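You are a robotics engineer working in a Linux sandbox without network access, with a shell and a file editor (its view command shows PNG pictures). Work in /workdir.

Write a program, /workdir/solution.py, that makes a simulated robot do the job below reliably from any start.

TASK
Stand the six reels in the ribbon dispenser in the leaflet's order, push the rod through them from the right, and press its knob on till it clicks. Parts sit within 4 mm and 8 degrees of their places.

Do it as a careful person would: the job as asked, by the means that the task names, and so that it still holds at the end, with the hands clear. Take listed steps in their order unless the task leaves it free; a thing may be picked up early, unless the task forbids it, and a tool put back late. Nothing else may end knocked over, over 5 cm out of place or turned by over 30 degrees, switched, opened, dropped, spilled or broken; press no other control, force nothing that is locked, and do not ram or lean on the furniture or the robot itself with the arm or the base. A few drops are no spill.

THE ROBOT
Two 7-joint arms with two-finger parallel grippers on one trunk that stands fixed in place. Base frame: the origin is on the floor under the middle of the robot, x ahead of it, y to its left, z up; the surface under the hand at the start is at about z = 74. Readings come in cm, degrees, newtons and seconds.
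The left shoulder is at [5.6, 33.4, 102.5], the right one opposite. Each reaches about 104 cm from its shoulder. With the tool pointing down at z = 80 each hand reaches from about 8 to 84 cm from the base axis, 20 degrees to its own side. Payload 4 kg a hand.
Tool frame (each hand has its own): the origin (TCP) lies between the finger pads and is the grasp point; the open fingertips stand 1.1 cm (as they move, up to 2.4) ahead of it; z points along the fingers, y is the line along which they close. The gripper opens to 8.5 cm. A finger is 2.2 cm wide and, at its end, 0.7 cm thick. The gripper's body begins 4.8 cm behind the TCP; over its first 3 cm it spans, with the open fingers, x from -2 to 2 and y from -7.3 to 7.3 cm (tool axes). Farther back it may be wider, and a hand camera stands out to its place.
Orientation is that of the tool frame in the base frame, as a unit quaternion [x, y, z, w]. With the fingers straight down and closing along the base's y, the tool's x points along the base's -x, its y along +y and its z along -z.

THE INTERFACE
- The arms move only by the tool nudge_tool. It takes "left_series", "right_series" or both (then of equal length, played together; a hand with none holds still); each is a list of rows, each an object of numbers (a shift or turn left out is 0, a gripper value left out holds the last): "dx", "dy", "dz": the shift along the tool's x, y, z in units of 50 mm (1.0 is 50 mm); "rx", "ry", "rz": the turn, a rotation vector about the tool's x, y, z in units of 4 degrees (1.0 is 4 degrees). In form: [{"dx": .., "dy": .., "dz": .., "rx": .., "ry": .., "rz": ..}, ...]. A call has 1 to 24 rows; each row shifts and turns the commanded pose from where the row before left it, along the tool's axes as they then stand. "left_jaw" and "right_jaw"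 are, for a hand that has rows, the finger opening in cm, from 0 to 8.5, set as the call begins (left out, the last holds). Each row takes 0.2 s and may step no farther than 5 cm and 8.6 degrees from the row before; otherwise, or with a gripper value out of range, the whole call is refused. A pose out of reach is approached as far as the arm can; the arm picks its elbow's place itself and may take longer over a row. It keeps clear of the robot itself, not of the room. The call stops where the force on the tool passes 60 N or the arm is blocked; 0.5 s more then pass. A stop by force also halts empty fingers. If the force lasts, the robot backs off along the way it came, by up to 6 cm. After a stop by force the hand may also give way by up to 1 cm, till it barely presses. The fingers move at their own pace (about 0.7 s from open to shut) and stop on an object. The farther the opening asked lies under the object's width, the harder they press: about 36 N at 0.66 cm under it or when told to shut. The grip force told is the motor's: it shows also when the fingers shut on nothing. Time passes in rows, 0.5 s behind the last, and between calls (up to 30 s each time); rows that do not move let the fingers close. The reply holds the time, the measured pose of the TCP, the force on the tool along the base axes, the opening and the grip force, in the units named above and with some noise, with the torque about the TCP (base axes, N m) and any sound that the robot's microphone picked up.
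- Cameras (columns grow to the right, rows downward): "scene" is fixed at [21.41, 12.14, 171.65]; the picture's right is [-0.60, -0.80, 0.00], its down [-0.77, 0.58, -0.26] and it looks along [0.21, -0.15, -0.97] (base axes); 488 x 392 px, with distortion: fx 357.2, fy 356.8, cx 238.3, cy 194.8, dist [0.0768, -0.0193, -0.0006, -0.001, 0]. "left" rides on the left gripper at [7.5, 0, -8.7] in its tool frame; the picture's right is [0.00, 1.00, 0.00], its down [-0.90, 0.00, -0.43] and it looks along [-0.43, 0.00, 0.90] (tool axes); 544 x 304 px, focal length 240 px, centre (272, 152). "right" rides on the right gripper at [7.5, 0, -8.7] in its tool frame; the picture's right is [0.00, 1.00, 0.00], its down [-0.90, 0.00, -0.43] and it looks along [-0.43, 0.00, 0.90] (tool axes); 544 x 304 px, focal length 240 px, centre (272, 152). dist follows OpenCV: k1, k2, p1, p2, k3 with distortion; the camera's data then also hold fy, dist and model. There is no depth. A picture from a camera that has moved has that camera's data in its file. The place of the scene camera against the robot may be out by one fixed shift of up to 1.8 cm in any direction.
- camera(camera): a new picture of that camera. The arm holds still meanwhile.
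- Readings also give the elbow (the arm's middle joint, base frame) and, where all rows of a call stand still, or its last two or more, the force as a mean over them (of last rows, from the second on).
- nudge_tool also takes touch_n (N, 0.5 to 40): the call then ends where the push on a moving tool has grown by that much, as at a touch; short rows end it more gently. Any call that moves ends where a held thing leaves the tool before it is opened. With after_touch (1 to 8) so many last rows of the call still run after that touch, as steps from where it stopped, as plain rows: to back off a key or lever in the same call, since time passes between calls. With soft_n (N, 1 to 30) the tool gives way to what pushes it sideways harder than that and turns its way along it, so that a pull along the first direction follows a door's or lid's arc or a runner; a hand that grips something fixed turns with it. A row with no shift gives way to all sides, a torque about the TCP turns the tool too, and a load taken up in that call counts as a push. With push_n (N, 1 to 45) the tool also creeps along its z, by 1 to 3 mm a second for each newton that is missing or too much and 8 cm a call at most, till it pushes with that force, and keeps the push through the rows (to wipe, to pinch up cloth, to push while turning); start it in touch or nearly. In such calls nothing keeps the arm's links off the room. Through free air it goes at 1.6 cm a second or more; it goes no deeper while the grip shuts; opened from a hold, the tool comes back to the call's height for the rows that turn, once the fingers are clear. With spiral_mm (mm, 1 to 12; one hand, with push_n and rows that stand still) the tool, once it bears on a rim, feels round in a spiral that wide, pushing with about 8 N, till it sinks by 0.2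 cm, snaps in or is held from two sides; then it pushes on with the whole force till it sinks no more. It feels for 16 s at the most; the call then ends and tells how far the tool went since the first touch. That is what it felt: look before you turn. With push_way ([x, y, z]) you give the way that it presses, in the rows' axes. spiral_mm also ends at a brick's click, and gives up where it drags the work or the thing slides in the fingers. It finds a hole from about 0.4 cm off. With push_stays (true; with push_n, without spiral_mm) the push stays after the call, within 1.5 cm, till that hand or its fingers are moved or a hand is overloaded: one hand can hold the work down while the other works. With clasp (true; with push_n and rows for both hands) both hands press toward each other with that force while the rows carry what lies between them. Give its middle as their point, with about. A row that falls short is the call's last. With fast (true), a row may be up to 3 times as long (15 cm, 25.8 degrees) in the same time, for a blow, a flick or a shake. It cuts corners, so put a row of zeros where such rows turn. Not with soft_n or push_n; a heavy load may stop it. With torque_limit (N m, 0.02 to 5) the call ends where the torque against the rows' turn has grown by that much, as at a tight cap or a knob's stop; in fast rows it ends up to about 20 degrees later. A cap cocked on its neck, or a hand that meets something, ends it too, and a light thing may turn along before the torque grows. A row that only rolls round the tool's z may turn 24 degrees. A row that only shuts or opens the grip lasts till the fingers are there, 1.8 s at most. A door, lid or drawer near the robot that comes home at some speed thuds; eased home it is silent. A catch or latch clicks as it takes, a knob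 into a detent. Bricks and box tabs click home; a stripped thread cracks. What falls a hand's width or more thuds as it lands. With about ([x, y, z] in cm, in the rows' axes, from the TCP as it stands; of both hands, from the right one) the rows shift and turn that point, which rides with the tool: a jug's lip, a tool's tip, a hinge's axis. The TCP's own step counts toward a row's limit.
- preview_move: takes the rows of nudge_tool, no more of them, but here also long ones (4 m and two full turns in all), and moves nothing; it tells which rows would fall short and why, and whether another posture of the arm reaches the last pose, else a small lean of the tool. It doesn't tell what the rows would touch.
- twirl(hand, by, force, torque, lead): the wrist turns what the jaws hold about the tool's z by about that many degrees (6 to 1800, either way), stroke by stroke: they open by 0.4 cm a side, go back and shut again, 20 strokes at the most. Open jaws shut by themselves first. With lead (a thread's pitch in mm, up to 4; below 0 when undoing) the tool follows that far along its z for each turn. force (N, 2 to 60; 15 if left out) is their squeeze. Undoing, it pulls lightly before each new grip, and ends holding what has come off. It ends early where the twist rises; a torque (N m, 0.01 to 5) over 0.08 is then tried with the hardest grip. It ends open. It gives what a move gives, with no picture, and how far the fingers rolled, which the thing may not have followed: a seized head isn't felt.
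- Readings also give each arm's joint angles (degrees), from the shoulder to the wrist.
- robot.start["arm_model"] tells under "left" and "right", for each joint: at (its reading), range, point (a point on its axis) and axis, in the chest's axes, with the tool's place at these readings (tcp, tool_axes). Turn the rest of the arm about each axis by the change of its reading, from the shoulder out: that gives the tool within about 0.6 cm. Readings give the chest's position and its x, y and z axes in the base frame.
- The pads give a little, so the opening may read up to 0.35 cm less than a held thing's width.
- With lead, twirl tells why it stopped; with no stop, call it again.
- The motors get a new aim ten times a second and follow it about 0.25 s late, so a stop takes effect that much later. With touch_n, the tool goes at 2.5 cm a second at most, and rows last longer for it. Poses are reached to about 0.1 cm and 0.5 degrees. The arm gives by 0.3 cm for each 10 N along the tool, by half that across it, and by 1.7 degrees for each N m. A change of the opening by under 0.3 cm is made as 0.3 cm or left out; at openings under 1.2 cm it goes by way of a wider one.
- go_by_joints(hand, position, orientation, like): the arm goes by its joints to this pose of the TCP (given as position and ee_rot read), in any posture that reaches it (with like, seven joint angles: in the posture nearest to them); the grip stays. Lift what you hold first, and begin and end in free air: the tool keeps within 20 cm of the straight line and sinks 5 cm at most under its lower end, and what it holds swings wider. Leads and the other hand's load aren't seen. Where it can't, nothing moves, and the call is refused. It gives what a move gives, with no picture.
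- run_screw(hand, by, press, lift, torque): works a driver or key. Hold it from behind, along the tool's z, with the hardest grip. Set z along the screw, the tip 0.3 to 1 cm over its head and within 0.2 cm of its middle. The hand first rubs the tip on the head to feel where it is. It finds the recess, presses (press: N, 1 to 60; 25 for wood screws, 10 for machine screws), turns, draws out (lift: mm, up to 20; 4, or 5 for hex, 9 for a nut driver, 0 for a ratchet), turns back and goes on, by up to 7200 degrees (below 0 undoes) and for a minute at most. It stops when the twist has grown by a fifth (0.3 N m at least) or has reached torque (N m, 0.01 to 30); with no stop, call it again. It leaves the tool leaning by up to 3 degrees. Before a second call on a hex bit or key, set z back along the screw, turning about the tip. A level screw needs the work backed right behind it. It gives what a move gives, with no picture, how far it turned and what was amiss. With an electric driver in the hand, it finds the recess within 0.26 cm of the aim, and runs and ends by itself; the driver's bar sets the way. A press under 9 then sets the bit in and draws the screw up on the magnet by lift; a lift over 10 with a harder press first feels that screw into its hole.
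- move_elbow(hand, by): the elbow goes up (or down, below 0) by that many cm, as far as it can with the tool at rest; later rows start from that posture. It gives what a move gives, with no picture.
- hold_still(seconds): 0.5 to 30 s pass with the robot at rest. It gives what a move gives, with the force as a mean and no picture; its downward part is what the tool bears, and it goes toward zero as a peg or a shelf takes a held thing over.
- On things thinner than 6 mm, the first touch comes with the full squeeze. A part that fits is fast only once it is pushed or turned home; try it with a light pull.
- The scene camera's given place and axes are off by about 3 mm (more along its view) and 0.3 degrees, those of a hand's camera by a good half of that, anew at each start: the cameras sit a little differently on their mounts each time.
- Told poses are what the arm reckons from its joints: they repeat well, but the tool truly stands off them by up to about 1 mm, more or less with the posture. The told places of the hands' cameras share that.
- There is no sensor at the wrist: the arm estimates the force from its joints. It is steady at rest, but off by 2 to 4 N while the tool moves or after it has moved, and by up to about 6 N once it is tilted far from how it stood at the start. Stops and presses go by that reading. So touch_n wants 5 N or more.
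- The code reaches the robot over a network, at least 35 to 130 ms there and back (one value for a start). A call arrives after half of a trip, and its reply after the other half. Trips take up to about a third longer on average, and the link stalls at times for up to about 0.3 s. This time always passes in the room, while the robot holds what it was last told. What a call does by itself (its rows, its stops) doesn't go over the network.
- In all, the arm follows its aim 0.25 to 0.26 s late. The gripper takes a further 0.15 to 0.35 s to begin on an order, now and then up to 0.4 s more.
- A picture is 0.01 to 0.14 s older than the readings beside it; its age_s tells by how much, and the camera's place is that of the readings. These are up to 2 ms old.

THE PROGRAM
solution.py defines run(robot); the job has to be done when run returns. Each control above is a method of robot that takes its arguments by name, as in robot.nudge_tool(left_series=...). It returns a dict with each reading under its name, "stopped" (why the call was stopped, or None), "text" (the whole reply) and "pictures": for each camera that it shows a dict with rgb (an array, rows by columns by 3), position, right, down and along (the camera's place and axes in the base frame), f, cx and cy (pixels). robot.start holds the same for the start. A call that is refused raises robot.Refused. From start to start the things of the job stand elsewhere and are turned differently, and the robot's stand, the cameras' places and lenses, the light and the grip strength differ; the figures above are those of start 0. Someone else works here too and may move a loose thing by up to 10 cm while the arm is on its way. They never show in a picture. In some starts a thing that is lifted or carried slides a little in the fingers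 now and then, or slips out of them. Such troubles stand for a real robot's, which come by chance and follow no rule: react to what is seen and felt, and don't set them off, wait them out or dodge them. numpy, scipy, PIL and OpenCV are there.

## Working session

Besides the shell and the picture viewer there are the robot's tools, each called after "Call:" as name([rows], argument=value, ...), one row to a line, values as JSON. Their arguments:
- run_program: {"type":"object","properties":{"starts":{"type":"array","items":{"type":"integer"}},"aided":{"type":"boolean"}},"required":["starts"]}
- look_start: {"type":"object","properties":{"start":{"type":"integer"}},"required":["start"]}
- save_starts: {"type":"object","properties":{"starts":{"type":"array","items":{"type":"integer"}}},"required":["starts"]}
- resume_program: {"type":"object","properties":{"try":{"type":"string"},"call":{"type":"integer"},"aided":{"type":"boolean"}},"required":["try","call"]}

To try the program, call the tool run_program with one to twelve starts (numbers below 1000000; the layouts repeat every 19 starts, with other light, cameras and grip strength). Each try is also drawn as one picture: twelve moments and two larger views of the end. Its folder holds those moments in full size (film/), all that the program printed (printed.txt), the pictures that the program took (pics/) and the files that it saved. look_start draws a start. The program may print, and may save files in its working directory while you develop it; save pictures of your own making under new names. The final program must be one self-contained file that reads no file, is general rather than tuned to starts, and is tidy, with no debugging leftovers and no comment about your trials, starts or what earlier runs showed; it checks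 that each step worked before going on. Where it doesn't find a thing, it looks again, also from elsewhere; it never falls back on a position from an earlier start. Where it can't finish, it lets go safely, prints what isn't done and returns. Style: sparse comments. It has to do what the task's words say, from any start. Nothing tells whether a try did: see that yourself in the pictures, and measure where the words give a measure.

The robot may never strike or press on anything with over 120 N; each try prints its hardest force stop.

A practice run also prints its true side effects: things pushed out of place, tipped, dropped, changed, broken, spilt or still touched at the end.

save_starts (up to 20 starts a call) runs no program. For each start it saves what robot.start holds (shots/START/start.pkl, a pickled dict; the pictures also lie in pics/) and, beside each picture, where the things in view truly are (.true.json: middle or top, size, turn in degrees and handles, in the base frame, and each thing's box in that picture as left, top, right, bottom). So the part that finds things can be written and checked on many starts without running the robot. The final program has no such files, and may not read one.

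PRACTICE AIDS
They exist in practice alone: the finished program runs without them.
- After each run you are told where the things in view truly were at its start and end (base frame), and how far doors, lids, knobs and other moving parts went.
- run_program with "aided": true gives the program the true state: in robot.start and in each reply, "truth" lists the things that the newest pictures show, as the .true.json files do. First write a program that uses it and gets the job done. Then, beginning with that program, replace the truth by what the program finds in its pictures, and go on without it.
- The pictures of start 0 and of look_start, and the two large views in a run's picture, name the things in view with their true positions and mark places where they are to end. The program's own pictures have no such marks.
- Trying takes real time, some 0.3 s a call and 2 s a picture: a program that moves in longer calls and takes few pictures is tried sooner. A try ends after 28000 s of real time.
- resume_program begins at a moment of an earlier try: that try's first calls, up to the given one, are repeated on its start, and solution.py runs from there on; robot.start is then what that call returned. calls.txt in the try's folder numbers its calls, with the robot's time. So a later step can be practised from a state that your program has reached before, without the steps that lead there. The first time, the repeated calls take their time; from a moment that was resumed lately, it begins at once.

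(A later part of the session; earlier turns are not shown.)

```bash
cd /workdir && cat src/c_job.py
```

```text
REEL_GRIP = facing((0, 0, 2.8), 0)
KNOB_GRIP = facing((0, 0.4, fingertip(2) - 0.55), 270)
CRADLE_HEIGHT = 0.6
DROP = 1.0
TRIES = 5


class Job:
    def __init__(self, robot):
        self.rig = Rig(robot)
        self.left, self.right = self.rig.left, self.rig.right
        self.board = self.dispenser = self.order = None
        self.seen, self.handled, self.seated = {}, collections.Counter(), set()
        self.rod_in = self.threaded = self.snapped = False

    # Looking

    def look(self, hand):
        view = hand.view()
        hand.mat_chroma = view.balance(self.board, hand.mat_chroma)
        return view

    def park(self, hand):
        goal = facing((40, self.board[1, 3] + 43 * hand.sign, TABLE_Z + 28), 90 * hand.sign)
        hand.unwind()
        if apart(hand.aim, goal)[0] > 1:
            hand.travel(goal, jaw=OPEN)

    def call_up(self, hand):
        """Make room for a hand, unless the other one is holding something."""
        if not hand.other.load:
            self.park(hand.other)
        hand.unwind()
        return hand

    def overviews(self, hand):
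        """Pictures of the board, the first from over its middle."""
        for x, y, height in ((3, 0, 31), (3, 20, 27), (3, -15, 27), (-8, -10, 29), (-8, 20, 29), (12, 0, 29)):
            taken = carry(inverse(self.board), origin(hand.other.pose))[1]
            y = hand.sign * max(y, hand.sign * taken + 24)
            hand.travel(hand.easy(self.board @ shift(x, y), facing((0, 0, height), 0, 10)), jaw=OPEN)
            yield self.look(hand)

    def slot(self, index):
        return shift(0, (2.5 - index) * SLOT_PITCH)

    def contents(self):
        return [(SHAPES[self.order[index]], self.slot(index)) for index in self.seated]

    def loads(self):
        return [(SHAPES[hand.load], hand.held) for hand in (self.left, self.right) if hand.load in SHAPES]

    def assembly(self):
        return [(shape, self.dispenser @ pose) for shape, pose in [(DISPENSER, shift()), *self.contents()]]

    def spot(self, view, name):
        if self.dispenser is not None:
            view.hide(carry(self.dispenser, np.vstack([solid.corners for solid in DISPENSER.solids])))
        if name == "rod":
            return find_rod(view, self.board)
        return find_round(view, SHAPES[name], self.board, CRADLE_HEIGHT * (name == "knob"))

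    def search(self, hand, name):
        for view in self.overviews(self.call_up(hand)):
            pose = self.spot(view, name)
            if pose is not None:
                return pose
        raise Trouble(f"can't find the {called(name)}")

    def search_dispenser(self, hand):
        """Find the dispenser anywhere on the board; returns the picture that shows it."""
        centre = carry(self.board, (5, 0, HOLE_HEIGHT))
        for count, view in enumerate(self.overviews(self.call_up(hand))):
            yaws = np.arange(-90, 90, 2.5) if count else np.arange(-30, 31, 2.5)
            pose, support = find_dispenser([view], centre, 26, yaws, self.contents(), (0,) if self.seated else (0, 180))
            if self.handled["dispenser"] and not self.seated:
                tilted, its_support = tilted_dispenser(view, pose)
                if tilt_of(tilted) > 4 and its_support > support + 0.08:
                    pose, support = tilted, its_support
            if support > 0.68:
                self.dispenser = pose
                return view
        raise Trouble("can't find the dispenser")

    def track(self, views):
        """Bring the dispenser's pose up to date; returns how far it has moved, or None if it is lost."""
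        pose, support = follow_dispenser(views, self.dispenser, self.contents(), self.loads())
        if support < 0.82:
            yaws = yaw_of(self.dispenser) + np.arange(-30, 31, 2.5)
            found = find_dispenser(views, origin(self.dispenser), 12, yaws, self.contents())
            if found[1] > support + 0.03:
                pose, support = found
        if support < 0.62:
            return None
        moved = max(apart(self.dispenser @ shift(0, y), pose @ shift(0, y))[0] for y in (HALF_LENGTH, -HALF_LENGTH))
        self.dispenser = pose
        return moved

    def hover(self, hand, aim):
        """Go to the pose that `aim` gives for the dispenser where it now is; returns the picture from there."""
        for _ in range(4):
            hand.travel(aim(), jaw=None if hand.load else OPEN)
            view = self.look(hand)
            moved = self.track([view])
            if moved is None:
                if hand.load:
                    break
                self.search_dispenser(hand)
            elif moved < 1.5:
                return view
        raise Trouble("lost sight of the dispenser")

    def look_into(self, hand):
        return self.hover(self.call_up(hand), lambda: hand.easy(self.dispenser, facing((0, 0, 0), 0, -5) @ back(13)))

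    def shows_reel(self, view, index):
        return filled(view, self.order[index], self.dispenser @ self.slot(index)) > 0.4

    def in_dispenser(self, point, margin):
        return np.all(abs(carry(inverse(self.dispenser), point)[:2]) < (HALF_WIDTH + margin, HALF_LENGTH + margin))

    # Getting ready

    def find_board(self):
        views = []
        for hand in (self.left, self.right):
            hand.calibrate(self.rig.reply["pictures"][hand.side])
            views.append(hand.view(self.rig.reply["pictures"][hand.side]))
        for hand in (self.left, self.right):
            hand.settle()
        for x, y in ((0, 0), (50, -15), (65, -15), (40, -15), (55, -35), (55, 5)):
            if x:
                self.right.travel(self.right.easy(shift(x, y, TABLE_Z), facing((0, 0, 33), 0)))
                views = views[-2:] + [self.right.view()]
            self.board, support = find_board(views, (50, -10, TABLE_Z + BOARD_HEIGHT))
            if support > 0.5:
                view = next(self.overviews(self.call_up(self.right)))
                self.board, support = find_board([view], origin(self.board))
                if support > 0.5:
                    return
        raise Trouble("can't find the board")

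    def read_leaflet(self):
        hand, readings = self.call_up(self.right), collections.Counter()
        for y, distance in ((-11, 16), (-2, 14), (-20, 14), (-11, 11), (7, 14), (-29, 14), (-2, 10), (-20, 10)):
            frame = self.board @ shift(24, y, 5.5)
            hand.travel(hand.easy(frame, facing((0, 0, 0), 0, -25) @ back(distance), (0, -20, 0)), jaw=OPEN)
            view = hand.view()
            view.chroma -= hand.mat_chroma
            order = read_order(view, frame[2, 3])
            if order:
                readings[tuple(order)] += 1
            if 2 in readings.values():
                break
        if not readings:
            raise Trouble("can't read the leaflet")
        self.order = max(readings, key=readings.get)

    def is_straight(self):
        place = inverse(self.board) @ self.dispenser
        return abs(yaw_of(place)) < 5 and tilt_of(place) < 3 and 4.5 < place[0, 3] < 12.6 and -8 < place[1, 3] < 14

    def straighten(self):
        """Have the dispenser stand as in the leaflet: label to the front, with room at both ends."""
        hand = self.call_up(self.right)

        def toward(point):
            return self.dispenser @ spin(Z * 180 * (carry(inverse(self.dispenser), point)[0] > 0))

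        def viewpoint():
            return hand.easy(toward(hand.shoulder * (1, 0, 0)), facing((0, 0, 0), 0, -15) @ back(12))

        for _ in range(5):
            view = self.hover(hand, viewpoint)
            front = toward(origin(view.eye))
            self.dispenser = front @ spin(Z * 180 * (not labelled(view, front)))
            if self.is_straight():
                return
            place = inverse(self.board) @ self.dispenser
            flipped = abs(yaw_of(place)) > 90
            goal = self.board @ shift(np.clip(place[0, 3], 6.5, 10), np.clip(place[1, 3], -5, 11), HOLE_HEIGHT)
            grasp = self.dispenser @ facing((0, 0, -0.4), -90)
            if hand.stretch(grasp) > 1:
                goal = self.board @ shift(6.5, np.clip(place[1, 3], -5, 3), HOLE_HEIGHT) @ spin(Z * 180 * flipped)
                grasp = hand.easy(self.dispenser @ spin(Z * 180 * flipped), facing((0, 0, -0.4), -90), (35, 0, 0))
            self.take(hand, "dispenser", self.dispenser, grasp, OPEN, 2 * HALF_WIDTH)
            way = [shift(0, 0, 0.8) @ pose for pose in (self.dispenser, goal)]
            if apart(self.dispenser, goal)[1] > 30 or apart(self.dispenser, goal)[0] > 5 or tilt_of(place) > 3:
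                middle = carry(self.board, (4, np.clip(place[1, 3], -3, 3), HOLE_HEIGHT))
                way = [self.dispenser, placed(middle, yaw_of(self.dispenser)), placed(middle, yaw_of(goal)), goal]
                way = [shift(0, 0, 4.5) @ pose for pose in way]
            hand.go(*(pose @ inverse(hand.grip) for pose in way), step=2)
            hand.taken_at = goal @ inverse(hand.grip)
            self.set_down(hand)
            self.dispenser = goal
        raise Trouble("can't set the dispenser straight")

    # Handling

    def take(self, hand, name, pose, grasp, jaw, width, leeway=1.0):
        self.handled[name] += 1
        self.call_up(hand).travel(grasp @ back(4), jaw=jaw)
        if not hand.move(grasp, step=1, touch_n=8) and apart(hand.pose, grasp)[0] > 0.3 * leeway:
            hand.go(grasp @ back(4))
            raise Trouble(f"the fingers met something beside the {called(name)}")
        hand.set_jaw(width - 0.8)
        if not -0.37 < hand.opening - width < 0.2 * leeway or hand.reading("grasp_force") < 12:
            self.release(hand, jaw)
            raise Trouble(f"missed the {called(name)}")
        # The fingers have centred it and set it square.
        slip = origin(inverse(grasp) @ hand.pose) * (1, 0, 1)
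        hand.load, hand.grip, hand.taken_at = name, shift(*-slip) @ inverse(grasp) @ pose, grasp

    def release(self, hand, jaw):
        hand.load = None
        hand.set_jaw(min(OPEN, jaw))
        hand.go(hand.aim @ back(4.5), step=2)

    def set_down(self, hand):
        hand.move(shift(0, 0, -0.1) @ hand.taken_at, step=1, touch_n=8)
        self.release(hand, hand.opening + 1.7)

    def put_back(self, hand):
        """Let go of whatever is held, where it is safe, and lift the hand."""
        with contextlib.suppress(Trouble):
            if hand.load == "rod" and self.rod_in or hand.load == "knob" and self.snapped:
                self.release(hand, 3.4)
            elif hand.load:
                hand.travel(shift(0, 0, 3) @ hand.taken_at)
        with contextlib.suppress(Trouble):
            if hand.load:
                self.set_down(hand)
        with contextlib.suppress(Trouble):
            hand.move(shift(0, 0, max(0, TRAVEL_Z - hand.aim[2, 3])) @ hand.aim)

    def turn_over(self, name, pose):
        """Set a part that leans or lies on a face on its rim, in a free place of the board."""
        radius = SHAPES[name].parts[0].radius
        jaw, floor = 2 * radius + 1.2, ground(self.board, origin(pose)) - pose[2, 3]
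        things = self.assembly() + [(SHAPES[other], at) for other, at in self.seen.items() if at is not None]
        yaws, grasps = np.arange(0, 360, 10) + 3 * self.handled[name], []

        def merit(hand, tool):
            outward = tool[:2, 2] @ unit(origin(tool) - hand.shoulder)[:2]
            return 4 * min(clearance(tool, jaw, things), 1.5) - max(hand.stretch(tool), -5) + 3 * outward

        for hand, yaw in itertools.product((self.right, self.left), yaws):
            frame = placed(origin(pose), yaw)
            x, skew, z = frame[:3, :3].T @ pose[:3, 1] * np.sign(pose[2, 1])
            turn = np.degrees(np.arctan2(z, x))
            if abs(skew) < 0.15 and turn < 96:
                lean = np.sin(np.radians(0.39 * turn))
                tip = min(0.9 * lean, radius - 1.1), 0, max(-0.8, floor + 0.3 + 1.1 * lean)
                grasp = frame @ facing(tip, 0, -0.39 * turn) @ back(fingertip(2 * radius))
                relative = spin(Y * turn) @ inverse(frame) @ grasp
                grasps.append((merit(hand, grasp) - 15 * abs(skew), hand, grasp, relative))
        for _, hand, grasp, relative in sorted(grasps, key=lambda option: -option[0])[:12]:
            way = [shift(0, 0, 10) @ grasp, grasp @ back(4), grasp, shift(0, 0, 10) @ grasp]
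            if not self.call_up(hand).reaches(*way):
                continue
            places = [self.board @ placed((-9, y * hand.sign, radius), yaw) for y in (7, 2) for yaw in yaws[::2]]
            for place in sorted(places, key=lambda place: -merit(hand, place @ relative))[:6]:
                goal = place @ relative
                if hand.reaches(*way, shift(0, 0, 10) @ goal, goal, goal @ back(4.5)):
                    self.take(hand, name, pose, grasp, jaw, 2 * radius, leeway=2.5)
                    hand.travel(shift(0, 0, 2) @ goal, height=TABLE_Z + 13, step=3)
                    hand.taken_at = goal
                    self.set_down(hand)
                    self.seen[name] = place @ spin(Z * 90)
                    return
        raise Trouble(f"can't reach the fallen {called(name)}")

    def close_in(self, hand, name, viewpoint):
        """Find a loose part and look at it from close by, till it is where it was expected."""
        pose = self.seen.pop(name, None)
        for roll in (0, 0, 180, 180, 90):
            if pose is None:
                pose = self.search(hand, name)
            self.call_up(hand).travel(viewpoint(pose) @ spin(Z * roll), jaw=OPEN)
            view = self.look(hand)
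            expected, pose = pose, self.spot(view, name)
            if pose is not None and apart(viewpoint(pose), viewpoint(expected))[0] < 2:
                return pose, view
        raise Trouble(f"can't get a good look at the {called(name)}")

    # The reels

    def handiest(self, *poses):
        def effort(hand):
            across = max(-hand.sign * (pose[1, 3] - self.board[1, 3]) for pose in poses)
            return 1000 * (across > 27) + sum(max(0, hand.span(pose @ REEL_GRIP) - 58) ** 2 for pose in poses)

        return min((self.right, self.left), key=effort)

    def survey(self, name, point):
        """The pose of a reel that may have fallen, or None."""
        hand, views = self.call_up(self.left if point[1] > self.board[1, 3] + 8 else self.right), []
        for y, yaw in ((7, 0), (-7, 0), (0, 90 * hand.sign)):
            hand.travel(hand.easy(shift(*point), facing((0, y, 10.5), yaw)), jaw=OPEN)
            views.append(self.look(hand))
        return find_fallen(views, SHAPES[name], point)

    def strayed(self, name):
        """The pose of a reel that has dropped into the dispenser, or None."""
        view = self.look_into(self.right)
        points = [view.on_level(centre, self.dispenser[2, 3] + 1) for _, centre in patches(view, name, 500, thinnest=7)]
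        reel = next((self.survey(name, point) for point in points if self.in_dispenser(point, 3)), None)
        for index in sorted(set(range(6)) - self.seated):
< truncated lines 311-347 >
...seen[name], goal)
        reel, _ = self.close_in(hand, name, lambda pose: hand.easy(shift(*origin(pose)), REEL_GRIP @ back(6.7)))
        return reel if abs(rise_of(reel)) < 12 else self.survey(name, origin(reel))

    def take_reel(self, name, index):
        """Returns the hand that holds it, or None if it stands in its slot already."""
        for _ in range(5):
            goal = self.dispenser @ self.slot(index)
            reel = self.locate_reel(name, goal)
            if reel is None:
                continue
            if np.allclose(reel, self.dispenser @ self.slot(index)):
                return None
            inside = self.in_dispenser(origin(reel), 0)
            if abs(rise_of(reel)) > (50 if inside else (35, 50, 15)[self.handled[name] // 2 % 3]):
                (self.lift_out if inside else self.turn_over)(name, reel)
                continue
            hand, grip = self.handiest(reel, goal), REEL_GRIP @ back(0.8 * inside)
            flip = 180 * (abs(wrap(yaw_of(reel) - 70 * hand.sign)) > 90)
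            grasp = hand.easy(placed(origin(reel), yaw_of(reel), rise_of(reel)) @ spin(Z * flip), grip)
            jaw = REEL_WIDTH + ((0.9, 0.5)[self.handled[name] % 2] if inside else (2, 2, 0.9)[self.handled[name] % 3])
            self.take(hand, name, grasp @ inverse(grip), grasp, jaw, REEL_WIDTH, leeway=3 if inside else 1)
            return hand
        raise Trouble(f"can't pick the {name} reel up")

    def stand_reel(self, index):
        name = self.order[index]
        hand = self.take_reel(name, index)
        if hand is None:
            return

        def over(height):
            return hand.easy(shift(0, 0, height) @ self.dispenser @ self.slot(index), inverse(hand.grip))

        self.hover(hand, lambda: over(7))
        hand.go(over(6))
        # A reel that has slid down in the fingers meets the floor early.
        if not hand.move(over(DROP), step=1, touch_n=8) and apart(hand.pose, over(DROP))[0] > 1.4:
            raise Trouble(f"the {name} reel doesn't go into its slot")
        self.release(hand, REEL_WIDTH + 0.5)
        if not self.stands(hand, name, index):
            raise Trouble(f"the {name} reel doesn't stand in its slot")

    def stands(self, hand, name, index):
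        """Whether a reel stands in a slot. It is viewed aslant, so that an empty slot shows wood."""
        view = self.hover(hand, lambda: hand.easy(self.dispenser @ self.slot(index), shift(0, 5, 7.2) @ REEL_GRIP))
        return filled(view, name, self.dispenser @ self.slot(index)) > 0.65

    # The rod

    def watch(self, y, yaw):
        """Where the left hand looks at a point on the dispenser's axis."""
        return self.left.easy(self.dispenser @ shift(0, y), facing((0, 0, 0), yaw, -12, -8) @ back(9.5), (-30, -25, 0))

    def grip_rod(self, rod, support):
        if support < 0.4:
            raise Trouble("can't see the rod well")
        point = carry(rod, -Y * (SHAFT_LENGTH + HANDLE_LENGTH - 1.5))
        depth = np.clip(point[2] - ground(self.board, point) - 0.5, 0.5, 1.2)
        relative = facing(carry(inverse(rod), point), -270, 0, 15) @ back(fingertip(2 * HANDLE_RADIUS) - depth)
        self.take(self.right, "rod", rod, rod @ relative, 3.5, 2 * HANDLE_RADIUS)

    def bring_rod(self):
        """Take the rod by its handle and hold it in front of the dispenser's right hole."""
        hand = self.right

        def viewpoint(pose, yaw=0):
            return hand.easy(shift(*carry(pose, -Y * 19)), facing((0, 0, 12), yaw))

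        rod, view = self.close_in(hand, "rod", viewpoint)
        hand.travel(viewpoint(rod, -180))
        self.grip_rod(*fit([view, self.look(hand)], SHAPES["rod"], rod, [0.5, 0.5, 0.6, 2, 0, 2], WIDE,
                           blockers=self.assembly()))
        hand.go(shift(0, 0, self.dispenser[2, 3] + 4.5 - hand.held[2, 3]) @ hand.aim, step=1.5)
        self.hover(self.left, lambda: self.watch(0, 0) @ back(5))
        if not self.is_straight():
            raise Trouble("the dispenser has been moved")
        hand.go(shift(0, 0, 4.5) @ self.rod_at(-HALF_LENGTH - 2.5), step=3)
        hand.go(self.rod_at(-HALF_LENGTH - 2.5), step=1.5)

    def retake_rod(self):
        """Grip the rod again where it sticks in the dispenser."""
        hand = self.call_up(self.right)
        views = [self.hover(hand, lambda: hand.easy(self.dispenser @ shift(0, -18), facing((0, 0, 14), yaw)))
                 for yaw in (0, -180)]
        starts = [self.dispenser @ placed(-Y * HALF_LENGTH, 0, rise) @ shift(0, depth)
                  for depth in np.arange(SHAFT_LENGTH, 0, -1) for rise in (0, 5, 10)]
        self.grip_rod(*best_fit(views, HANDLE, starts, [0.5, 0.6, 0.6, 2, 0, 1], WIDE, about=starts[0] @ shift(0, -26),
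                                blockers=self.assembly()))
        hand.go(self.rod_at(self.along(hand)), step=0.5)
        if self.threaded:
            self.slide(hand, KNOB_SEAT - 0.05, touch_n=12)

    def rod_at(self, y):
        return self.right.easy(self.dispenser @ shift(0, y), inverse(self.right.grip))

    def along(self, hand):
        """How far the held thing's origin is along the dispenser's axis."""
        return carry(inverse(self.dispenser), origin(hand.held))[1]

    def measure_rod(self):
        """Measure the held rod against the dispenser from two sides; returns how far its tip is off the axis."""
        left, views = self.left, []
        for yaw in (0, 180) if left.angles(left.aim)[0] < 90 else (180, 0):
            left.go(self.watch(-HALF_LENGTH, yaw))
            views.append(self.look(left))
        moved = self.track(views)
        if moved is None or moved > 2:
            raise Trouble("the dispenser isn't where it was")
        for view in views:
            pose, _ = fit([view], DISPENSER, self.dispenser, [0.1] * 6, (2, 1.5, 1.2), view.eye, self.assembly()[1:])
            view.eye = self.dispenser @ inverse(pose) @ view.eye
        starts = [self.right.pose @ spin(Y * droop) @ self.right.grip for droop in (0, -2, 2, -4, 4, -6, 6)]
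        rod, support = best_fit(views, SHAFT, starts, [0.5, 0.3, 0.5, 2, 0, 2], WIDE, blockers=self.assembly())
        if support < 0.4:
            raise Trouble("can't see the rod's tip")
        self.right.grip = inverse(self.right.pose) @ rod
        return np.hypot(*carry(inverse(self.dispenser), origin(rod))[::2])

    def aim_rod(self, y, slant):
        """Lay the rod along the dispenser's axis, turned by `slant`, with its tip at y."""
        hand, axis = self.right, (self.dispenser @ spin(slant))[:3, 1]
        for _ in range(8):
            skew = np.degrees(np.cross(hand.held[:3, 1], axis))
            if hand.held[:3, 1] @ axis < 0.96:
                raise Trouble("the rod lies askew in the hand")
            if np.linalg.norm(skew) < 0.15:
                break
            pivot, gain = origin(hand.held), 1 if np.linalg.norm(skew) > 0.6 else 0.6
            error = carry(self.dispenser, Y * y) - pivot
            hand.move(shift(*pivot + gain * error) @ spin(gain * skew) @ shift(*-pivot) @ hand.aim, step=1)
        hand.trim(carry(self.dispenser, Y * y), 0.04)

    def slide(self, hand, y, **options):
        """Move the held thing's origin along the dispenser's axis to y."""
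        hand.move(shift(*self.dispenser[:3, 1] * (y - self.along(hand))) @ hand.aim, step=0.5, **options)

    def feed_rod(self, y):
        """Push the tip on to y; tells whether it got there without shoving the dispenser."""
        self.slide(self.right, y, touch_n=12)
        before = self.dispenser
        if self.track([self.look(self.left)]) is None:
            raise Trouble("lost sight of the dispenser")
        self.dispenser = before @ shift(0, (inverse(before) @ self.dispenser)[1, 3])
        return self.along(self.right) > y - 0.45

    def thread_rod(self):
        left, right, door = self.left, self.right, -HALF_LENGTH - 0.8
        for slant in np.array([0 * X, 0 * X, X, -X, Z, -Z]) * 0.6:
            if self.rod_in:
                self.slide(right, door)
                self.rod_in = False
            for _ in range(4):
                on_aim = self.measure_rod() < 0.15 and abs(self.along(right) - door) < 0.5
                self.aim_rod(door, slant)
                if on_aim:
                    break
            self.rod_in = True
            if self.feed_rod(-HALF_LENGTH + 1):
                left.go(self.watch(6, 180 * (left.angles(left.aim)[0] > 90)))
                if all(self.feed_rod(y) for y in (-4, 3, 10.2, 11.9)):
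                    self.slide(right, KNOB_SEAT - 0.05, touch_n=12)
                    self.threaded = True
                    return
        self.slide(right, -HALF_LENGTH - 2.5)
        self.rod_in = False
        raise Trouble("the rod doesn't go through")

    # The knob

    def take_knob(self):
        hand, heading = self.left, yaw_of(self.board)

        def viewpoint(pose, yaw=90):
            return hand.easy(placed(origin(pose), heading), facing((0, 0, 8), yaw))

        for _ in range(4):
            knob, view = self.close_in(hand, "knob", viewpoint)
            views = [view]
            for yaw in (180, 270 if hand.angles(hand.aim)[0] < 180 else 90):
                hand.go(viewpoint(knob, yaw))
                views.append(self.look(hand))
            starts = [placed(origin(knob), heading + yaw) for yaw in range(-90, 90, 30)] + [placed(origin(knob), 0, 90)]
            knob, support = best_fit(views, SHAPES["knob"], starts, [0.4, 0.4, 0.4, 3, 0, 6], WIDE,
                                     blockers=self.assembly())
            if support < 0.5:
                break
            if abs(rise_of(knob)) > 45:
                self.turn_over("knob", knob)
            elif abs(wrap(yaw_of(knob) - heading, 0, 180)) > 20:
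                self.seen["knob"], heading = knob, wrap(yaw_of(knob), 0, 180)
            else:
                knob = max((knob, knob @ spin(Z * 180)), key=lambda pose: bore_shade(views, pose))
                self.take(hand, "knob", knob, knob @ KNOB_GRIP, 3.4, 2 * KNOB_RADIUS)
                return
        raise Trouble("can't see the knob well")

    def knob_in_hand(self, view):
        """Where the held knob is seen, in the tool frame."""
        starts = [self.left.held @ shift(0, y, z) for y in (0, -0.25, 0.25, -0.5) for z in (0, -0.25)]
        pose, support = best_fit([view], BARE_KNOB, starts, [0.05, 0.3, 0.3, 0, 0, 0])
        if support < 0.6:
            raise Trouble("the knob doesn't sit well in the hand")
        return carry(inverse(self.left.pose), origin(pose))

    def tip_aside(self, view):
        """How far to the side of the dispenser's axis the rod's tip is seen."""
        starts = [self.dispenser @ shift(x, self.along(self.right) + y) for x in (0, -0.35, 0.35) for y in (0, -0.3)]
        pose, support = best_fit([view], TIP, starts, [0.4, 0.4, 0, 0, 0, 0], (5, 4, 3, 2))
        return carry(inverse(self.dispenser), origin(pose))[0] * (support > 0.5)

    def press_knob(self):
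        hand, axis = self.left, self.dispenser[:3, 1]

        def knob_at(y):
            return hand.easy(self.dispenser @ shift(0, y), inverse(hand.grip))

        def gap():
            return self.along(hand) - self.along(self.right)

        self.take_knob()
        seen_at = self.knob_in_hand(self.look(hand))
        hand.travel(knob_at(KNOB_SEAT + 4), height=TABLE_Z + 12, step=3)
        for x, z in ((0, 0.1), (0, 0.3), (0, -0.1), (0, 0.5), (0, -0.3), (0.2, 0.1), (-0.2, 0.1)):
            tip = self.along(self.right)
            hand.go(knob_at(tip + 2.7))
            view = self.look(hand)
            slid = self.knob_in_hand(view) - seen_at
            if np.linalg.norm(slid) > 0.14:
                hand.grip, seen_at = shift(*slid) @ hand.grip, seen_at + slid
            x += self.tip_aside(view)
            hand.go(knob_at(tip + 1.7))
            hand.trim(carry(self.dispenser, (x, tip + 1.7, z)), 0.04)
            self.slide(hand, tip + 0.25, touch_n=6)
            if gap() > 0.65:
                continue
            start = hand.aim
            self.rig.heard.clear()
            while np.dot(hand.reading("force"), axis) < 32 and gap() > -1 and apart(start, hand.aim)[0] < 5:
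                hand.move(shift(*-0.4 * axis) @ hand.aim, step=0.25)
                self.snapped = any("snap" in sound or "click" in sound for sound in self.rig.heard)
                if self.snapped:
                    break
            hand.move(start, step=0.5)
            if self.snapped:
                return
        raise Trouble("the knob doesn't click on")

    # The whole job

    def work(self):
        if self.board is None:
            self.find_board()
        if self.order is None:
            self.read_leaflet()
        if not self.rod_in:
            view = self.search_dispenser(self.right)
            self.seen = {name: self.spot(view, name) for name in SHAPES}
            self.straighten()
            if self.seated:
                view = self.look_into(self.right)
                self.seated = {index for index in self.seated if self.shows_reel(view, index)}
            for index in sorted(set(range(6)) - self.seated):
                self.stand_reel(index)
                self.seated.add(index)
            self.bring_rod()
        elif not self.right.load:
            self.retake_rod()
        if not self.threaded:
            self.thread_rod()
        self.press_knob()

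    def inspect(self):
        """Which parts are not seen in their places."""
        view = self.look_into(self.left)
        missing = [f"the {name} reel" for index, name in enumerate(self.order) if not self.shows_reel(view, index)]
        ends = ("rod", "brown", -HALF_LENGTH - 1.9, HANDLE_RADIUS), ("knob", "red", KNOB_SEAT + 0.3, KNOB_RADIUS)
        return missing + [f"the {name}" for name, tint, y, radius in ends
                          if filled(view, tint, self.dispenser @ shift(0, y), radius) < 0.4]

    def undone(self):
        steps = [(f"the reel for slot {index + 1}", index in self.seated) for index in range(6)]
        return [name for name, done in (*steps, ("the rod", self.threaded), ("the knob", self.snapped)) if not done]


def run(robot):
    job, setbacks = Job(robot), collections.Counter()
    while job.undone() and setbacks[len(job.undone())] < TRIES:
        try:
            job.work()
        except Trouble as trouble:
            print(f"Setback: {trouble}.")
            setbacks[len(job.undone())] += 1
            job.put_back(job.left)
            if not job.rod_in:
                job.put_back(job.right)
    for hand in (job.left, job.right):
        job.put_back(hand)
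    undone = job.undone()
    try:
        undone = undone or job.inspect()
        if job.board is not None:
            for hand in (job.left, job.right):
                job.park(hand)
    except Trouble as trouble:
        print(f"Last look: {trouble}.")
    print("Not done: " + ", ".join(undone) + "." if undone else "Done.")
```

```bash
cd /workdir && sed -n 308,350p src/c_job.py; cat src/b_motion.py; cat src/d_dev.py
```

```text
        points = [view.on_level(centre, self.dispenser[2, 3] + 1) for _, centre in patches(view, name, 500, thinnest=7)]
        reel = next((self.survey(name, point) for point in points if self.in_dispenser(point, 3)), None)
        for index in sorted(set(range(6)) - self.seated):
            fits = reel is None or apart(reel, self.dispenser @ self.slot(index))[0] < 1.1 and abs(rise_of(reel)) < 20
            if fits and self.stands(self.call_up(self.right), name, index):
                return self.dispenser @ self.slot(index)
        return reel

    def draw_aside(self, hand, x, y, way):
        """Drag what lies at a place in the dispenser along it, with the shut fingertips."""
        touch = hand.easy(self.dispenser @ shift(x, y), facing((0, 0, 0.6), 0) @ back(fingertip(0)))
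        self.call_up(hand).travel(touch @ back(3), jaw=0)
        hand.move(touch, step=0.3, touch_n=5)
        hand.move(shift(*self.dispenser[:3, 1] * way) @ hand.aim, step=0.3)
        hand.go(hand.aim @ back(4))

    def lift_out(self, name, reel):
        """Lay a reel that lies across the dispenser's slots on the board, or first make room for the fingers."""
        hand, width = self.right, 2 * REEL_RADIUS + 0.25
        x, y, _ = carry(inverse(self.dispenser), origin(reel))
        faces = [self.slot(index)[1, 3] + s * REEL_WIDTH / 2 for index in self.seated for s in (1, -1)]
        room = min((y - face for face in (*faces, HALF_LENGTH - WALL, WALL - HALF_LENGTH)), key=abs)
        if abs(room) < width / 2 + 1.2:
            self.draw_aside(hand, x, y, 1.6 * np.sign(room))
            return
        relative = facing((0, 0, -0.8), 0) @ back(fingertip(width))
        grasp = hand.easy(self.dispenser @ shift(x, y), relative)
        self.take(hand, name, reel, grasp, width + 0.5 + 0.3 * (self.handled[name] % 2), width, leeway=3)
        hand.taken_at = hand.easy(self.board @ shift(-9, -2, 1.7), relative)
        self.put_back(hand)
        self.seen[name] = self.board @ shift(-9, -2, 1)

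    def locate_reel(self, name, goal):
        if self.seen.get(name) is None:
            if self.handled[name] and (reel := self.strayed(name)) is not None:
                return reel
            self.seen[name] = self.search(self.right, name)
        if self.handled[name] or abs(rise_of(self.seen[name])) > 30:
            return self.survey(name, origin(self.seen.pop(name)))
        hand = self.handiest(self.seen[name], goal)
        reel, _ = self.close_in(hand, name, lambda pose: hand.easy(shift(*origin(pose)), REEL_GRIP @ back(6.7)))
        return reel if abs(rise_of(reel)) < 12 else self.survey(name, origin(reel))



DOWN = spin(Y * 180)
WRIST_BACK, WRIST_REACH = 31.0, (28.0, 70.0)
POSTURE = [0, 15, 0, 90, 0, 80, 90]
TRAVEL_Z = TABLE_Z + 15
OPEN = 8.5


class Trouble(Exception):
    """A step that did not work."""


def called(name):
    return f"{name} reel" if name in REEL_TINTS else name


def facing(point, yaw, pitch=0.0, lean=0.0):
    """A tool pose: fingers down and rolled by `yaw`, then swung round y by `pitch` and round x by `lean`."""
    return shift(*point) @ spin((lean, pitch, 0)) @ spin(Z * yaw) @ DOWN


def back(distance):
    return shift(0, 0, -distance)


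def apart(a, b):
    """The distance and the angle between two poses."""
    between = inverse(a) @ b
    return np.linalg.norm(origin(between)), np.linalg.norm(rotvec_of(between))


def clearance(tool, opening, things):
    """Roughly, the least distance from a hand to some shapes at their poses."""
    points = np.vstack([carry(inverse(tool) @ pose, part.outline(Z * 100)[0])
                        for shape, pose in things for part in shape.parts])
    balls = [((0, s * (opening / 2 + out), z), radius) for s in (1, -1)
             for out, z, radius in ((0.4, 1, 0.9), (0.5, -1, 1.1), (1.7, -3.5, 2))]
    balls += [((7.5, 0, -9.5), 3), ((0, 0, -7), 4), ((0, 0, -12), 4.5), ((0, 0, -18), 5)]
    return min(np.linalg.norm(points - centre, axis=1).min() - radius for centre, radius in balls)


class Rig:
    def __init__(self, robot):
        self.robot, self.reply, self.heard = robot, robot.start, []
        self.left, self.right = Hand(self, "left"), Hand(self, "right")

    def nudge(self, **arguments):
        try:
            self.reply = self.robot.nudge_tool(**arguments)
        except self.robot.Refused as refusal:
            raise Trouble(f"a move was refused: {refusal}") from refusal
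        self.heard += [line for line in self.reply["text"].splitlines() if line.startswith("heard")]

    def check_loads(self):
        for hand in (self.left, self.right):
            told = f"({hand.side} hand): the held thing left" in (self.reply["stopped"] or "")
            if hand.load and (told or hand.opening < hand.jaw + 0.2):
                name, hand.load = hand.load, None
                raise Trouble(f"the {called(name)} has slipped out of the {hand.side} hand")


class Hand:
    def __init__(self, rig, side):
        self.rig, self.side, self.sign = rig, side, 1 if side == "left" else -1
        self.shoulder = np.array(rig.reply["chest position"]) + rig.reply["arm_model"][side]["point"][1]
        self.aim, self.mount, self.mat_chroma = self.pose, MOUNT, np.array([0, -0.06])
        # What it holds, that thing's pose in the tool frame, and the tool's pose when taking it.
        self.load = self.grip = self.taken_at = None
        self.jaw = OPEN

    def reading(self, name):
        return self.rig.reply[f"{self.side}_{name}"]

    @property
    def pose(self):
        return shift(*self.reading("position")) @ spin(Rotation.from_quat(self.reading("ee_rot")).as_rotvec(True))

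    @property
    def opening(self):
        return self.reading("opening")

    @property
    def other(self):
        return self.rig.right if self is self.rig.left else self.rig.left

    @property
    def held(self):
        return self.pose @ self.grip

    def calibrate(self, picture):
        """Find how the camera sits on the hand from the open fingers in its picture."""
        view = View(picture, np.eye(4), MOUNT, self.opening)
        view.free[:] = 1
        pads, support = fit([view], PADS, np.eye(4), [0.12, 0.12, 0.17, 0.1, 0.1, 0.1], WIDE, MOUNT)
        if support > 0.6:
            self.mount = inverse(pads) @ MOUNT

    def view(self, picture=None):
        picture = picture or self.rig.robot.camera(camera=self.side)["pictures"][self.side]
        return View(picture, self.pose, self.mount, self.opening)

    def angles(self, pose):
        """The inverse of `facing`, with the yaw inside this wrist's range."""
        swing = unit(np.cross(-Z, pose[:3, 2])) * np.degrees(np.arccos(np.clip(-pose[2, 2], -1, 1)))
        return np.array([wrap(yaw_of(spin(-swing) @ pose), 140 * self.sign), swing[1], swing[0]])

    def span(self, pose):
        return np.linalg.norm(carry(pose, -Z * WRIST_BACK) - self.shoulder)

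    def stretch(self, pose):
        """How far the wrist would be outside its easy reach."""
        return max(WRIST_REACH[0] - self.span(pose), self.span(pose) - WRIST_REACH[1])

    def easy(self, frame, relative, swing=(0, -40, 0)):
        """`frame @ relative`, swung round the frame by as little of `swing` as the reach allows."""
        shares = sorted(np.linspace(-1, 1, 21), key=abs)
        poses = [frame @ spin(np.multiply(swing, share)) @ relative for share in shares]
        return next((pose for pose in poses if self.stretch(pose) <= 0), min(poses, key=self.stretch))

    def settle(self):
        """Take up the posture, elbow up, in which the wrist has the range that `angles` assumes."""
        for x, y, z in ((40, 30, 30), (44, 24, 34), (36, 36, 38), (46, 36, 28)):
            goal = facing((x, y * self.sign, TABLE_Z + z), 90 * self.sign)
            try:
                self.rig.reply = self.rig.robot.go_by_joints(
                    hand=self.side, position=origin(goal).tolist(), like=POSTURE,
                    orientation=Rotation.from_matrix(goal[:3, :3]).as_quat().tolist())
            except self.rig.robot.Refused:
                continue
            self.aim = self.pose
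            if np.allclose(self.reading("joint angles"), POSTURE, atol=90):
                return

    def unwind(self):
        """Take up that posture again if a steep tilt has turned the wrist over."""
        *_, roll, bend, _ = self.reading("joint angles")
        if not self.load and (bend < 0 or abs(roll) > 120):
            self.move(shift(0, 0, max(0, TABLE_Z + 28 - self.aim[2, 3])) @ self.aim)
            self.settle()

    def path(self, goals, step, swing):
        """Poses from the commanded one through the goals, at most a step and a swing apart."""
        path = [self.aim]
        for goal in goals:
            start, way = origin(path[-1]), origin(goal) - origin(path[-1])
            angles, turn = self.angles(path[-1]), self.angles(goal) - self.angles(path[-1])
            count = int(max(np.linalg.norm(way) / step, np.linalg.norm(turn) / swing)) + 1
            path += [facing(start + way * k / count, *(angles + turn * k / count)) for k in range(1, count + 1)]
        return path

    def series(self, path):
        steps = [inverse(a) @ b for a, b in zip(path[:24], path[1:25])]
        rows = [np.r_[origin(step) / 5, rotvec_of(step) / 4].tolist() for step in steps]
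        return {f"{self.side}_series": [dict(zip(("dx", "dy", "dz", "rx", "ry", "rz"), row)) for row in rows]}

    def reaches(self, *goals):
        try:
            preview = self.rig.robot.preview_move(**self.series(self.path(goals, 25, 45)))
        except self.rig.robot.Refused:
            return False
        return "every row is in reach" in preview["text"]

    def move(self, *goals, jaw=None, step=4.5, rest=2, **options):
        """Go through the goals; tells whether nothing stopped the move."""
        path = self.path(goals or [self.aim], step, 7.5)
        path += path[-1:] * rest
        if jaw is not None:
            options[f"{self.side}_jaw"] = self.jaw = jaw
        while len(path) > 1:
            self.rig.nudge(**self.series(path), **options)
            stopped, path = self.rig.reply["stopped"], path[min(24, len(path) - 1):]
            self.aim = self.pose if stopped else path[0]
            self.rig.check_loads()
            if stopped:
                return False
        return True

    def set_jaw(self, opening):
        self.move(jaw=opening, rest=0)

    def go(self, *goals, **options):
        """A move through free air that has to arrive."""
        for _ in range(3):
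            if not self.move(*goals, **options):
                raise Trouble(f"the {self.side} hand was stopped: {self.rig.reply['stopped']}")
            distance, angle = apart(self.pose, goals[-1])
            if distance < 0.3 and angle < 1.2:
                return
            self.aim, goals = self.pose, goals[-1:]
        raise Trouble(f"the {self.side} hand can't reach {origin(goals[-1]).round()}")

    def travel(self, goal, height=TRAVEL_Z, **options):
        """Go to a pose by way of a height that clears everything on the board."""
        lifted = [shift(0, 0, max(0, height - pose[2, 3])) @ pose for pose in (self.aim, goal)]
        self.go(*lifted, goal, **options)

    def trim(self, point, within):
        """Shift the hand till the held thing's origin is on a point."""
        for _ in range(6):
            error = point - origin(self.held)
            if np.hypot(error[0], error[2]) < within:
                break
            self.move(shift(*0.6 * error) @ self.aim)


# ---- development tail ----
import pickle as _pk, time as _time, traceback as _tb
np.set_printoptions(suppress=True, precision=2, linewidth=200)
_run, _log, _T, _job = run, [], {}, [None]
def _f(x):
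    if isinstance(x, np.ndarray) and x.shape == (4, 4): return f"{origin(x)} yaw {yaw_of(x):.1f} rise {rise_of(x):.1f}"
    if isinstance(x, (tuple, list)): return "(" + ", ".join(map(_f, x)) + ")"
    if isinstance(x, (float, np.floating)): return f"{x:.2f}"
    if isinstance(x, Hand): return x.side
    if isinstance(x, View): return f"v{x.n}"
    return str(x) if not callable(x) else ""
import builtins as _b
_out = []
def print(*a):
    line = " ".join(_f(x) for x in a); _out.append(line)
    if not line.startswith((" ", "[")): _b.print(f"{_calls[0]}:", line)
def _true(key):
    for n, t in _T.items():
        if key in n and "leaflet" not in n and not (key == "rod" and "knob" in n) and not (key == "dispenser" and "rod" in n): return f"TRUE {t['centre']} {t['yaw']} {t['tilt']}"
    return ""
def _wrap(owner, name, show=None):
    old = getattr(owner, name) if owner else globals()[name]
    def new(*a, **k):
        if show is None: print(f"[{_calls[0]}] {name}", *a[1:3])
        r = old(*a, **k)
        if show: print(f"   {name}", *show(a, r))
        return r
    setattr(owner, name, new) if owner else globals().__setitem__(name, new)
_calls = [0]
class _Robot:
    def __init__(s, r): s.r = r; s.start = r.start; s.Refused = r.Refused
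    def __getattr__(s, n):
        f = getattr(s.r, n)
        def g(**k):
            _calls[0] += 1
            r = f(**k)
            for t in r.get("truth", None) or []: _T[t["name"]] = t
            extra = [l for l in r["text"].split("\n") if l.startswith(("heard", "stopped")) or "short" in l]
            if extra: _out.append(f"      !{_calls[0]} {[e[:190] for e in extra]} {r.get('left_joint angles')} {r.get('right_joint angles')}")
            return r
        return g
_view = Hand.view
def _v(self, picture=None):
    picture = picture or self.rig.robot.camera(camera=self.side)["pictures"][self.side]
    v = _view(self, picture); v.n = len(_log); j = _job[0]
    _log.append(dict(pic=dict(rgb=cv2.imencode(".png", np.asarray(picture["rgb"]))[1], f=picture["f"], cx=picture["cx"], cy=picture["cy"]), tool=self.pose, mount=self.mount, opening=self.opening, side=self.side, joints=self.reading("joint angles"), mat=self.mat_chroma, call=_calls[0],
                     truth=dict(_T), board=j.board, dispenser=j.dispenser, seated=set(j.seated), order=j.order, held={h.side: (h.load, h.held) for h in (j.left, j.right) if h.load}))
    return v
Hand.view = _v
_init = Job.__init__
def _i(self, robot): _job[0] = self; _init(self, robot)
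Job.__init__ = _i
for _n in ("read_leaflet", "straighten", "stand_reel", "thread_rod", "bring_rod", "retake_rod", "turn_over", "inspect", "take_knob", "press_knob", "search", "search_dispenser", "take", "put_back"):
    if hasattr(Job, _n): _wrap(Job, _n)
_wrap(Job, "spot", lambda a, r: (a[1], a[2], r, _true(a[2])))
_wrap(Hand, "settle")
_wrap(Job, "measure_rod", lambda a, r: (r, inverse(a[0].dispenser) @ a[0].right.held))
_wrap(Job, "feed_rod", lambda a, r: (a[1], r, a[0].along(a[0].right)))
_wrap(Job, "tip_aside", lambda a, r: (r,))
_wrap(Job, "knob_in_hand", lambda a, r: (r,))
_wrap(Job, "slide", lambda a, r: (a[1], a[2], a[0].along(a[1]), a[1].reading("force")))
_wrap(Hand, "set_jaw", lambda a, r: (a[1], a[0].opening, a[0].reading("grasp_force")))
_wrap(None, "filled", lambda a, r: (a[0], a[1], r))
_wrap(Job, "survey", lambda a, r: (a[1], r, _true(a[1])))
_wrap(None, "find_board", lambda a, r: (a[0], r, _true("board")))
_wrap(None, "find_dispenser", lambda a, r: (a[0], r, _true("dispenser")))
_wrap(None, "follow_dispenser", lambda a, r: (a[0], r, _true("dispenser")))
_wrap(None, "read_order", lambda a, r: (a[0], r))
# scenario: (load, nth move while holding it, share of the way, tilt before letting go)
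_plan, _count, _move = [], collections.Counter(), Hand.move
def _m(self, *goals, **k):
    if self.load: _count[self.load] += 1
    for name, n, share, tilt in _plan:
        if name == self.load and (_count[name] == n or isinstance(n, float) and (name, n) not in _count and _job[0].rod_in and _job[0].along(self) > n):
            _count[name, n] = 1
            path = self.path(goals or [self.aim], 1, 3)
            _move(self, *path[1:max(2, int(len(path) * share))][::3], path[max(1, int(len(path) * share) - 1)], rest=0)
            if tilt == "lose":
                print("DROP", name, self.held); self.load = None; self.set_jaw(3.5); _move(self, self.aim @ back(4)); raise Trouble("emulated loss")
            if isinstance(tilt, tuple): _move(self, shift(*tilt) @ self.aim)
            elif tilt:
                c = origin(self.held); _move(self, shift(*c) @ spin(self.held[:3, 0] * tilt) @ shift(*-c) @ self.aim)
            print("DROP", name, self.held)
            jaw = self.jaw; s = self.series([self.aim, self.aim])
            self.rig.nudge(**s, **{self.side + "_jaw": min(8.5, jaw + 2.5)}); self.rig.nudge(**s, **{self.side + "_jaw": jaw})
            self.rig.check_loads()
    return _move(self, *goals, **k)
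Hand.move = _m
_PLANS = {}
def run(robot):
    for t in robot.start.get("truth", []):
        if "board" in t["name"]: _plan.extend(next((p for c, p in _PLANS.items() if np.allclose(c, t["centre"][:2], atol=0.25)), []))
    t0 = _time.process_time()
    try: _run(_Robot(robot))
    except Exception: _b.print(_tb.format_exc())
    finally:
        if "truth" in robot.start:
            for t in robot.camera(camera="scene")["truth"]: _T[t["name"]] = t
            d = _T["ribbon dispenser"]; D = inverse(placed((*d["centre"][:2], 78.5), d["yaw"] + 90))
            got = np.array([carry(D, t["centre"]) for k in (*(c + " " for c in ("white", "teal", "yellow", "pink", "brown", "purple")), "dispenser rod", "rod knob") for n, t in _T.items() if n.startswith(k)])
            want = np.outer([8.5, 5.1, 1.7, -1.7, -5.1, -8.5, -1.2, 12.8], Y)
            _b.print("GOOD" if got.shape == want.shape and abs(got - want).max() < 0.5 else "BAD", "knob-rod", round(np.linalg.norm(got[-1] - got[-2]), 2), end=" ")
        _pk.dump(_log, open("views.pkl", "wb")); open("log.txt", "w").write("\n".join(_out) + "\n"); _b.print("cpu", round(_time.process_time() - t0), "views", len(_log), "END", "snapped" if _job[0].snapped else "NOT DONE")
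```

```bash
cd /workdir && ls runs/042_start1014 runs/042_start1014/film; ls runs/042_start1014/pics | grep png | tail -70 | tr '\n' ' '; sed -n 370,507p runs/042_start1014/calls.txt | tr '\n' ';'; cat t27.py; cat mont.py
```

```text
runs/042_start1014:
calls.txt
film
film.png
pics
printed.txt
solution.py

runs/042_start1014/film:
00_0s.png
01_40s.png
02_78s.png
03_117s.png
04_166s.png
05_238s.png
06_296s.png
07_420s.png
08_578s.png
09_714s.png
10_836s.png
11_951s.png
218_left.png 220_left.png 222_left.png 224_left.png 230_left.png 233_left.png 246_left.png 249_left.png 262_left.png 265_left.png 268_left.png 270_left.png 272_left.png 276_left.png 280_left.png 294_left.png 298_left.png 302_left.png 305_left.png 307_left.png 309_left.png 312_left.png 315_left.png 317_left.png 319_left.png 323_left.png 327_left.png 336_left.png 346_left.png 357_left.png 368_left.png 380_left.png 391_left.png 408_left.png 410_left.png 412_left.png 414_left.png 419_left.png 422_left.png 431_left.png 442_left.png 452_left.png 462_left.png 474_left.png 486_left.png 502_left.png 504_left.png 506_left.png 508_left.png 512_left.png 515_left.png 524_left.png 534_left.png 546_left.png 556_left.png 569_left.png 580_left.png 597_left.png 599_left.png 601_left.png 603_left.png 607_left.png 611_left.png 626_left.png 648_left.png 650_left.png 652_left.png 654_left.png 658_left.png 662_left.png 370 575.4 s nudge_tool;371 578.0 s nudge_tool;372 579.8 s nudge_tool;373 579.8 s camera;374 582.4 s nudge_tool;375 583.8 s nudge_tool;376 583.8 s camera;377 585.0 s nudge_tool;378 586.2 s nudge_tool;379 587.3 s nudge_tool;380 588.5 s nudge_tool;381 589.6 s nudge_tool;382 590.8 s nudge_tool;383 592.2 s nudge_tool;384 593.4 s nudge_tool;385 593.4 s camera;386 594.7 s nudge_tool;387 595.8 s nudge_tool;388 597.0 s nudge_tool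;389 598.1 s nudge_tool;390 599.3 s nudge_tool;391 600.4 s nudge_tool;392 601.6 s nudge_tool;393 602.7 s nudge_tool;394 604.4 s nudge_tool;395 605.5 s nudge_tool;396 605.6 s camera;397 606.8 s nudge_tool;398 607.9 s nudge_tool;399 609.1 s nudge_tool;400 610.2 s nudge_tool;401 611.4 s nudge_tool;402 612.5 s nudge_tool;403 613.8 s nudge_tool;404 615.0 s nudge_tool;405 615.0 s camera;406 616.2 s nudge_tool;407 617.4 s nudge_tool;408 618.5 s nudge_tool;409 619.7 s nudge_tool;410 620.9 s nudge_tool;411 622.0 s nudge_tool;412 623.1 s nudge_tool;413 624.5 s nudge_tool;414 625.6 s nudge_tool;415 625.7 s camera;416 626.9 s nudge_tool;417 628.1 s nudge_tool;418 629.2 s nudge_tool;419 630.4 s nudge_tool;420 631.5 s nudge_tool;421 632.8 s nudge_tool;422 634.0 s nudge_tool;423 635.2 s nudge_tool;424 636.3 s nudge_tool;425 637.6 s nudge_tool;426 638.8 s nudge_tool;427 638.8 s camera;428 640.0 s nudge_tool;429 641.2 s nudge_tool;430 642.3 s nudge_tool;431 643.5 s nudge_tool;432 644.6 s nudge_tool;433 645.8 s nudge_tool;434 646.9 s nudge_tool;435 648.0 s nudge_tool;436 649.4 s nudge_tool;437 650.5 s nudge_tool;438 650.6 s camera;439 651.8 s nudge_tool;440 652.9 s nudge_tool;441 654.1 s nudge_tool;442 655.2 s nudge_tool;443 656.6 s nudge_tool;444 657.7 s nudge_tool;445 659.2 s nudge_tool;446 661.7 s nudge_tool;447 663.9 s nudge_tool;448 665.1 s nudge_tool;449 666.6 s nudge_tool;450 668.0 s nudge_tool;451 674.3 s nudge_tool;452 678.2 s nudge_tool;453 678.3 s camera;454 682.5 s nudge_tool;455 682.5 s camera;456 686.1 s nudge_tool;457 686.1 s camera;458 689.7 s nudge_tool;459 690.0 s camera;460 692.0 s nudge_tool;461 694.6 s nudge_tool;462 696.5 s nudge_tool;463 696.5 s camera;464 699.1 s nudge_tool;465 700.9 s nudge_tool;466 700.9 s camera;467 702.1 s nudge_tool;468 703.3 s nudge_tool;469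 704.4 s nudge_tool;470 705.6 s nudge_tool;471 706.7 s nudge_tool;472 707.9 s nudge_tool;473 709.2 s nudge_tool;474 710.4 s nudge_tool;475 710.4 s camera;476 711.6 s nudge_tool;477 712.8 s nudge_tool;478 713.9 s nudge_tool;479 715.1 s nudge_tool;480 716.2 s nudge_tool;481 717.4 s nudge_tool;482 718.8 s nudge_tool;483 720.0 s nudge_tool;484 720.0 s camera;485 721.2 s nudge_tool;486 722.4 s nudge_tool;487 723.5 s nudge_tool;488 724.6 s nudge_tool;489 725.8 s nudge_tool;490 727.0 s nudge_tool;491 728.1 s nudge_tool;492 729.3 s nudge_tool;493 730.4 s nudge_tool;494 731.7 s nudge_tool;495 732.9 s nudge_tool;496 732.9 s camera;497 734.1 s nudge_tool;498 735.3 s nudge_tool;499 736.4 s nudge_tool;500 737.5 s nudge_tool;501 738.7 s nudge_tool;502 739.9 s nudge_tool;503 741.0 s nudge_tool;504 742.3 s nudge_tool;505 743.5 s nudge_tool;506 743.5 s camera;507 744.7 s nudge_tool;from ov import *
def P(d,n,side='left'):
    j=json.load(open(f'{d}/pics/{n:03d}_{side}.json')); j['rgb']=cv2.imread(f'{d}/pics/{n:03d}_{side}.png')[:,:,::-1].copy()
    eye=np.eye(4); eye[:3,:3]=np.array([j['right'],j['down'],j['along']]).T; eye[:3,3]=j['position']
    u,_,vt=np.linalg.svd(eye[:3,:3]); eye[:3,:3]=u@vt
    v=View(j,eye@inverse(MOUNT),MOUNT,8.53); v.raw=j['rgb']; return v
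if __name__=='__main__':
    d='runs/041_start1007'
    cont=[(SHAPES[n],shift(0,(2.5-i)*3.4)) for i,n in enumerate(('white','teal','yellow','pink','brown','purple'))]
    pose=placed((55.4,-5.5,78.45),0); ims=[]
    for n in (127,132,135,144,148,152,156,158,160,162,170,173,190,194,218,222,224,226,228):
        v=P(d,n)
        p,s=follow_dispenser([v],pose,cont,[])
        q,t=find_dispenser([v],origin(pose),12,np.arange(-30,31,2.5),cont)
        print(n,origin(p),round(yaw_of(p),1),round(s,2),'|',origin(q),round(yaw_of(q),1),round(t,2))
        if n in (160,162): ims.append(draw(v,[(DISPENSER,p,[(sh,p@x) for sh,x in cont])],s=2.5))
        pose=p if s>t-0.03 else q
    save(ims,1)
import sys, numpy as np, cv2, pickle
def mont(ims, cols, scale=1):
    h=max(i.shape[0] for i in ims); w=max(i.shape[1] for i in ims)
    rows=(len(ims)+cols-1)//cols
    o=np.zeros((rows*h,cols*w,3),np.uint8)
    for k,i in enumerate(ims):
        o[k//cols*h:k//cols*h+i.shape[0],k%cols*w:k%cols*w+i.shape[1]]=i
    return cv2.resize(o,None,fx=scale,fy=scale,interpolation=cv2.INTER_CUBIC)
```

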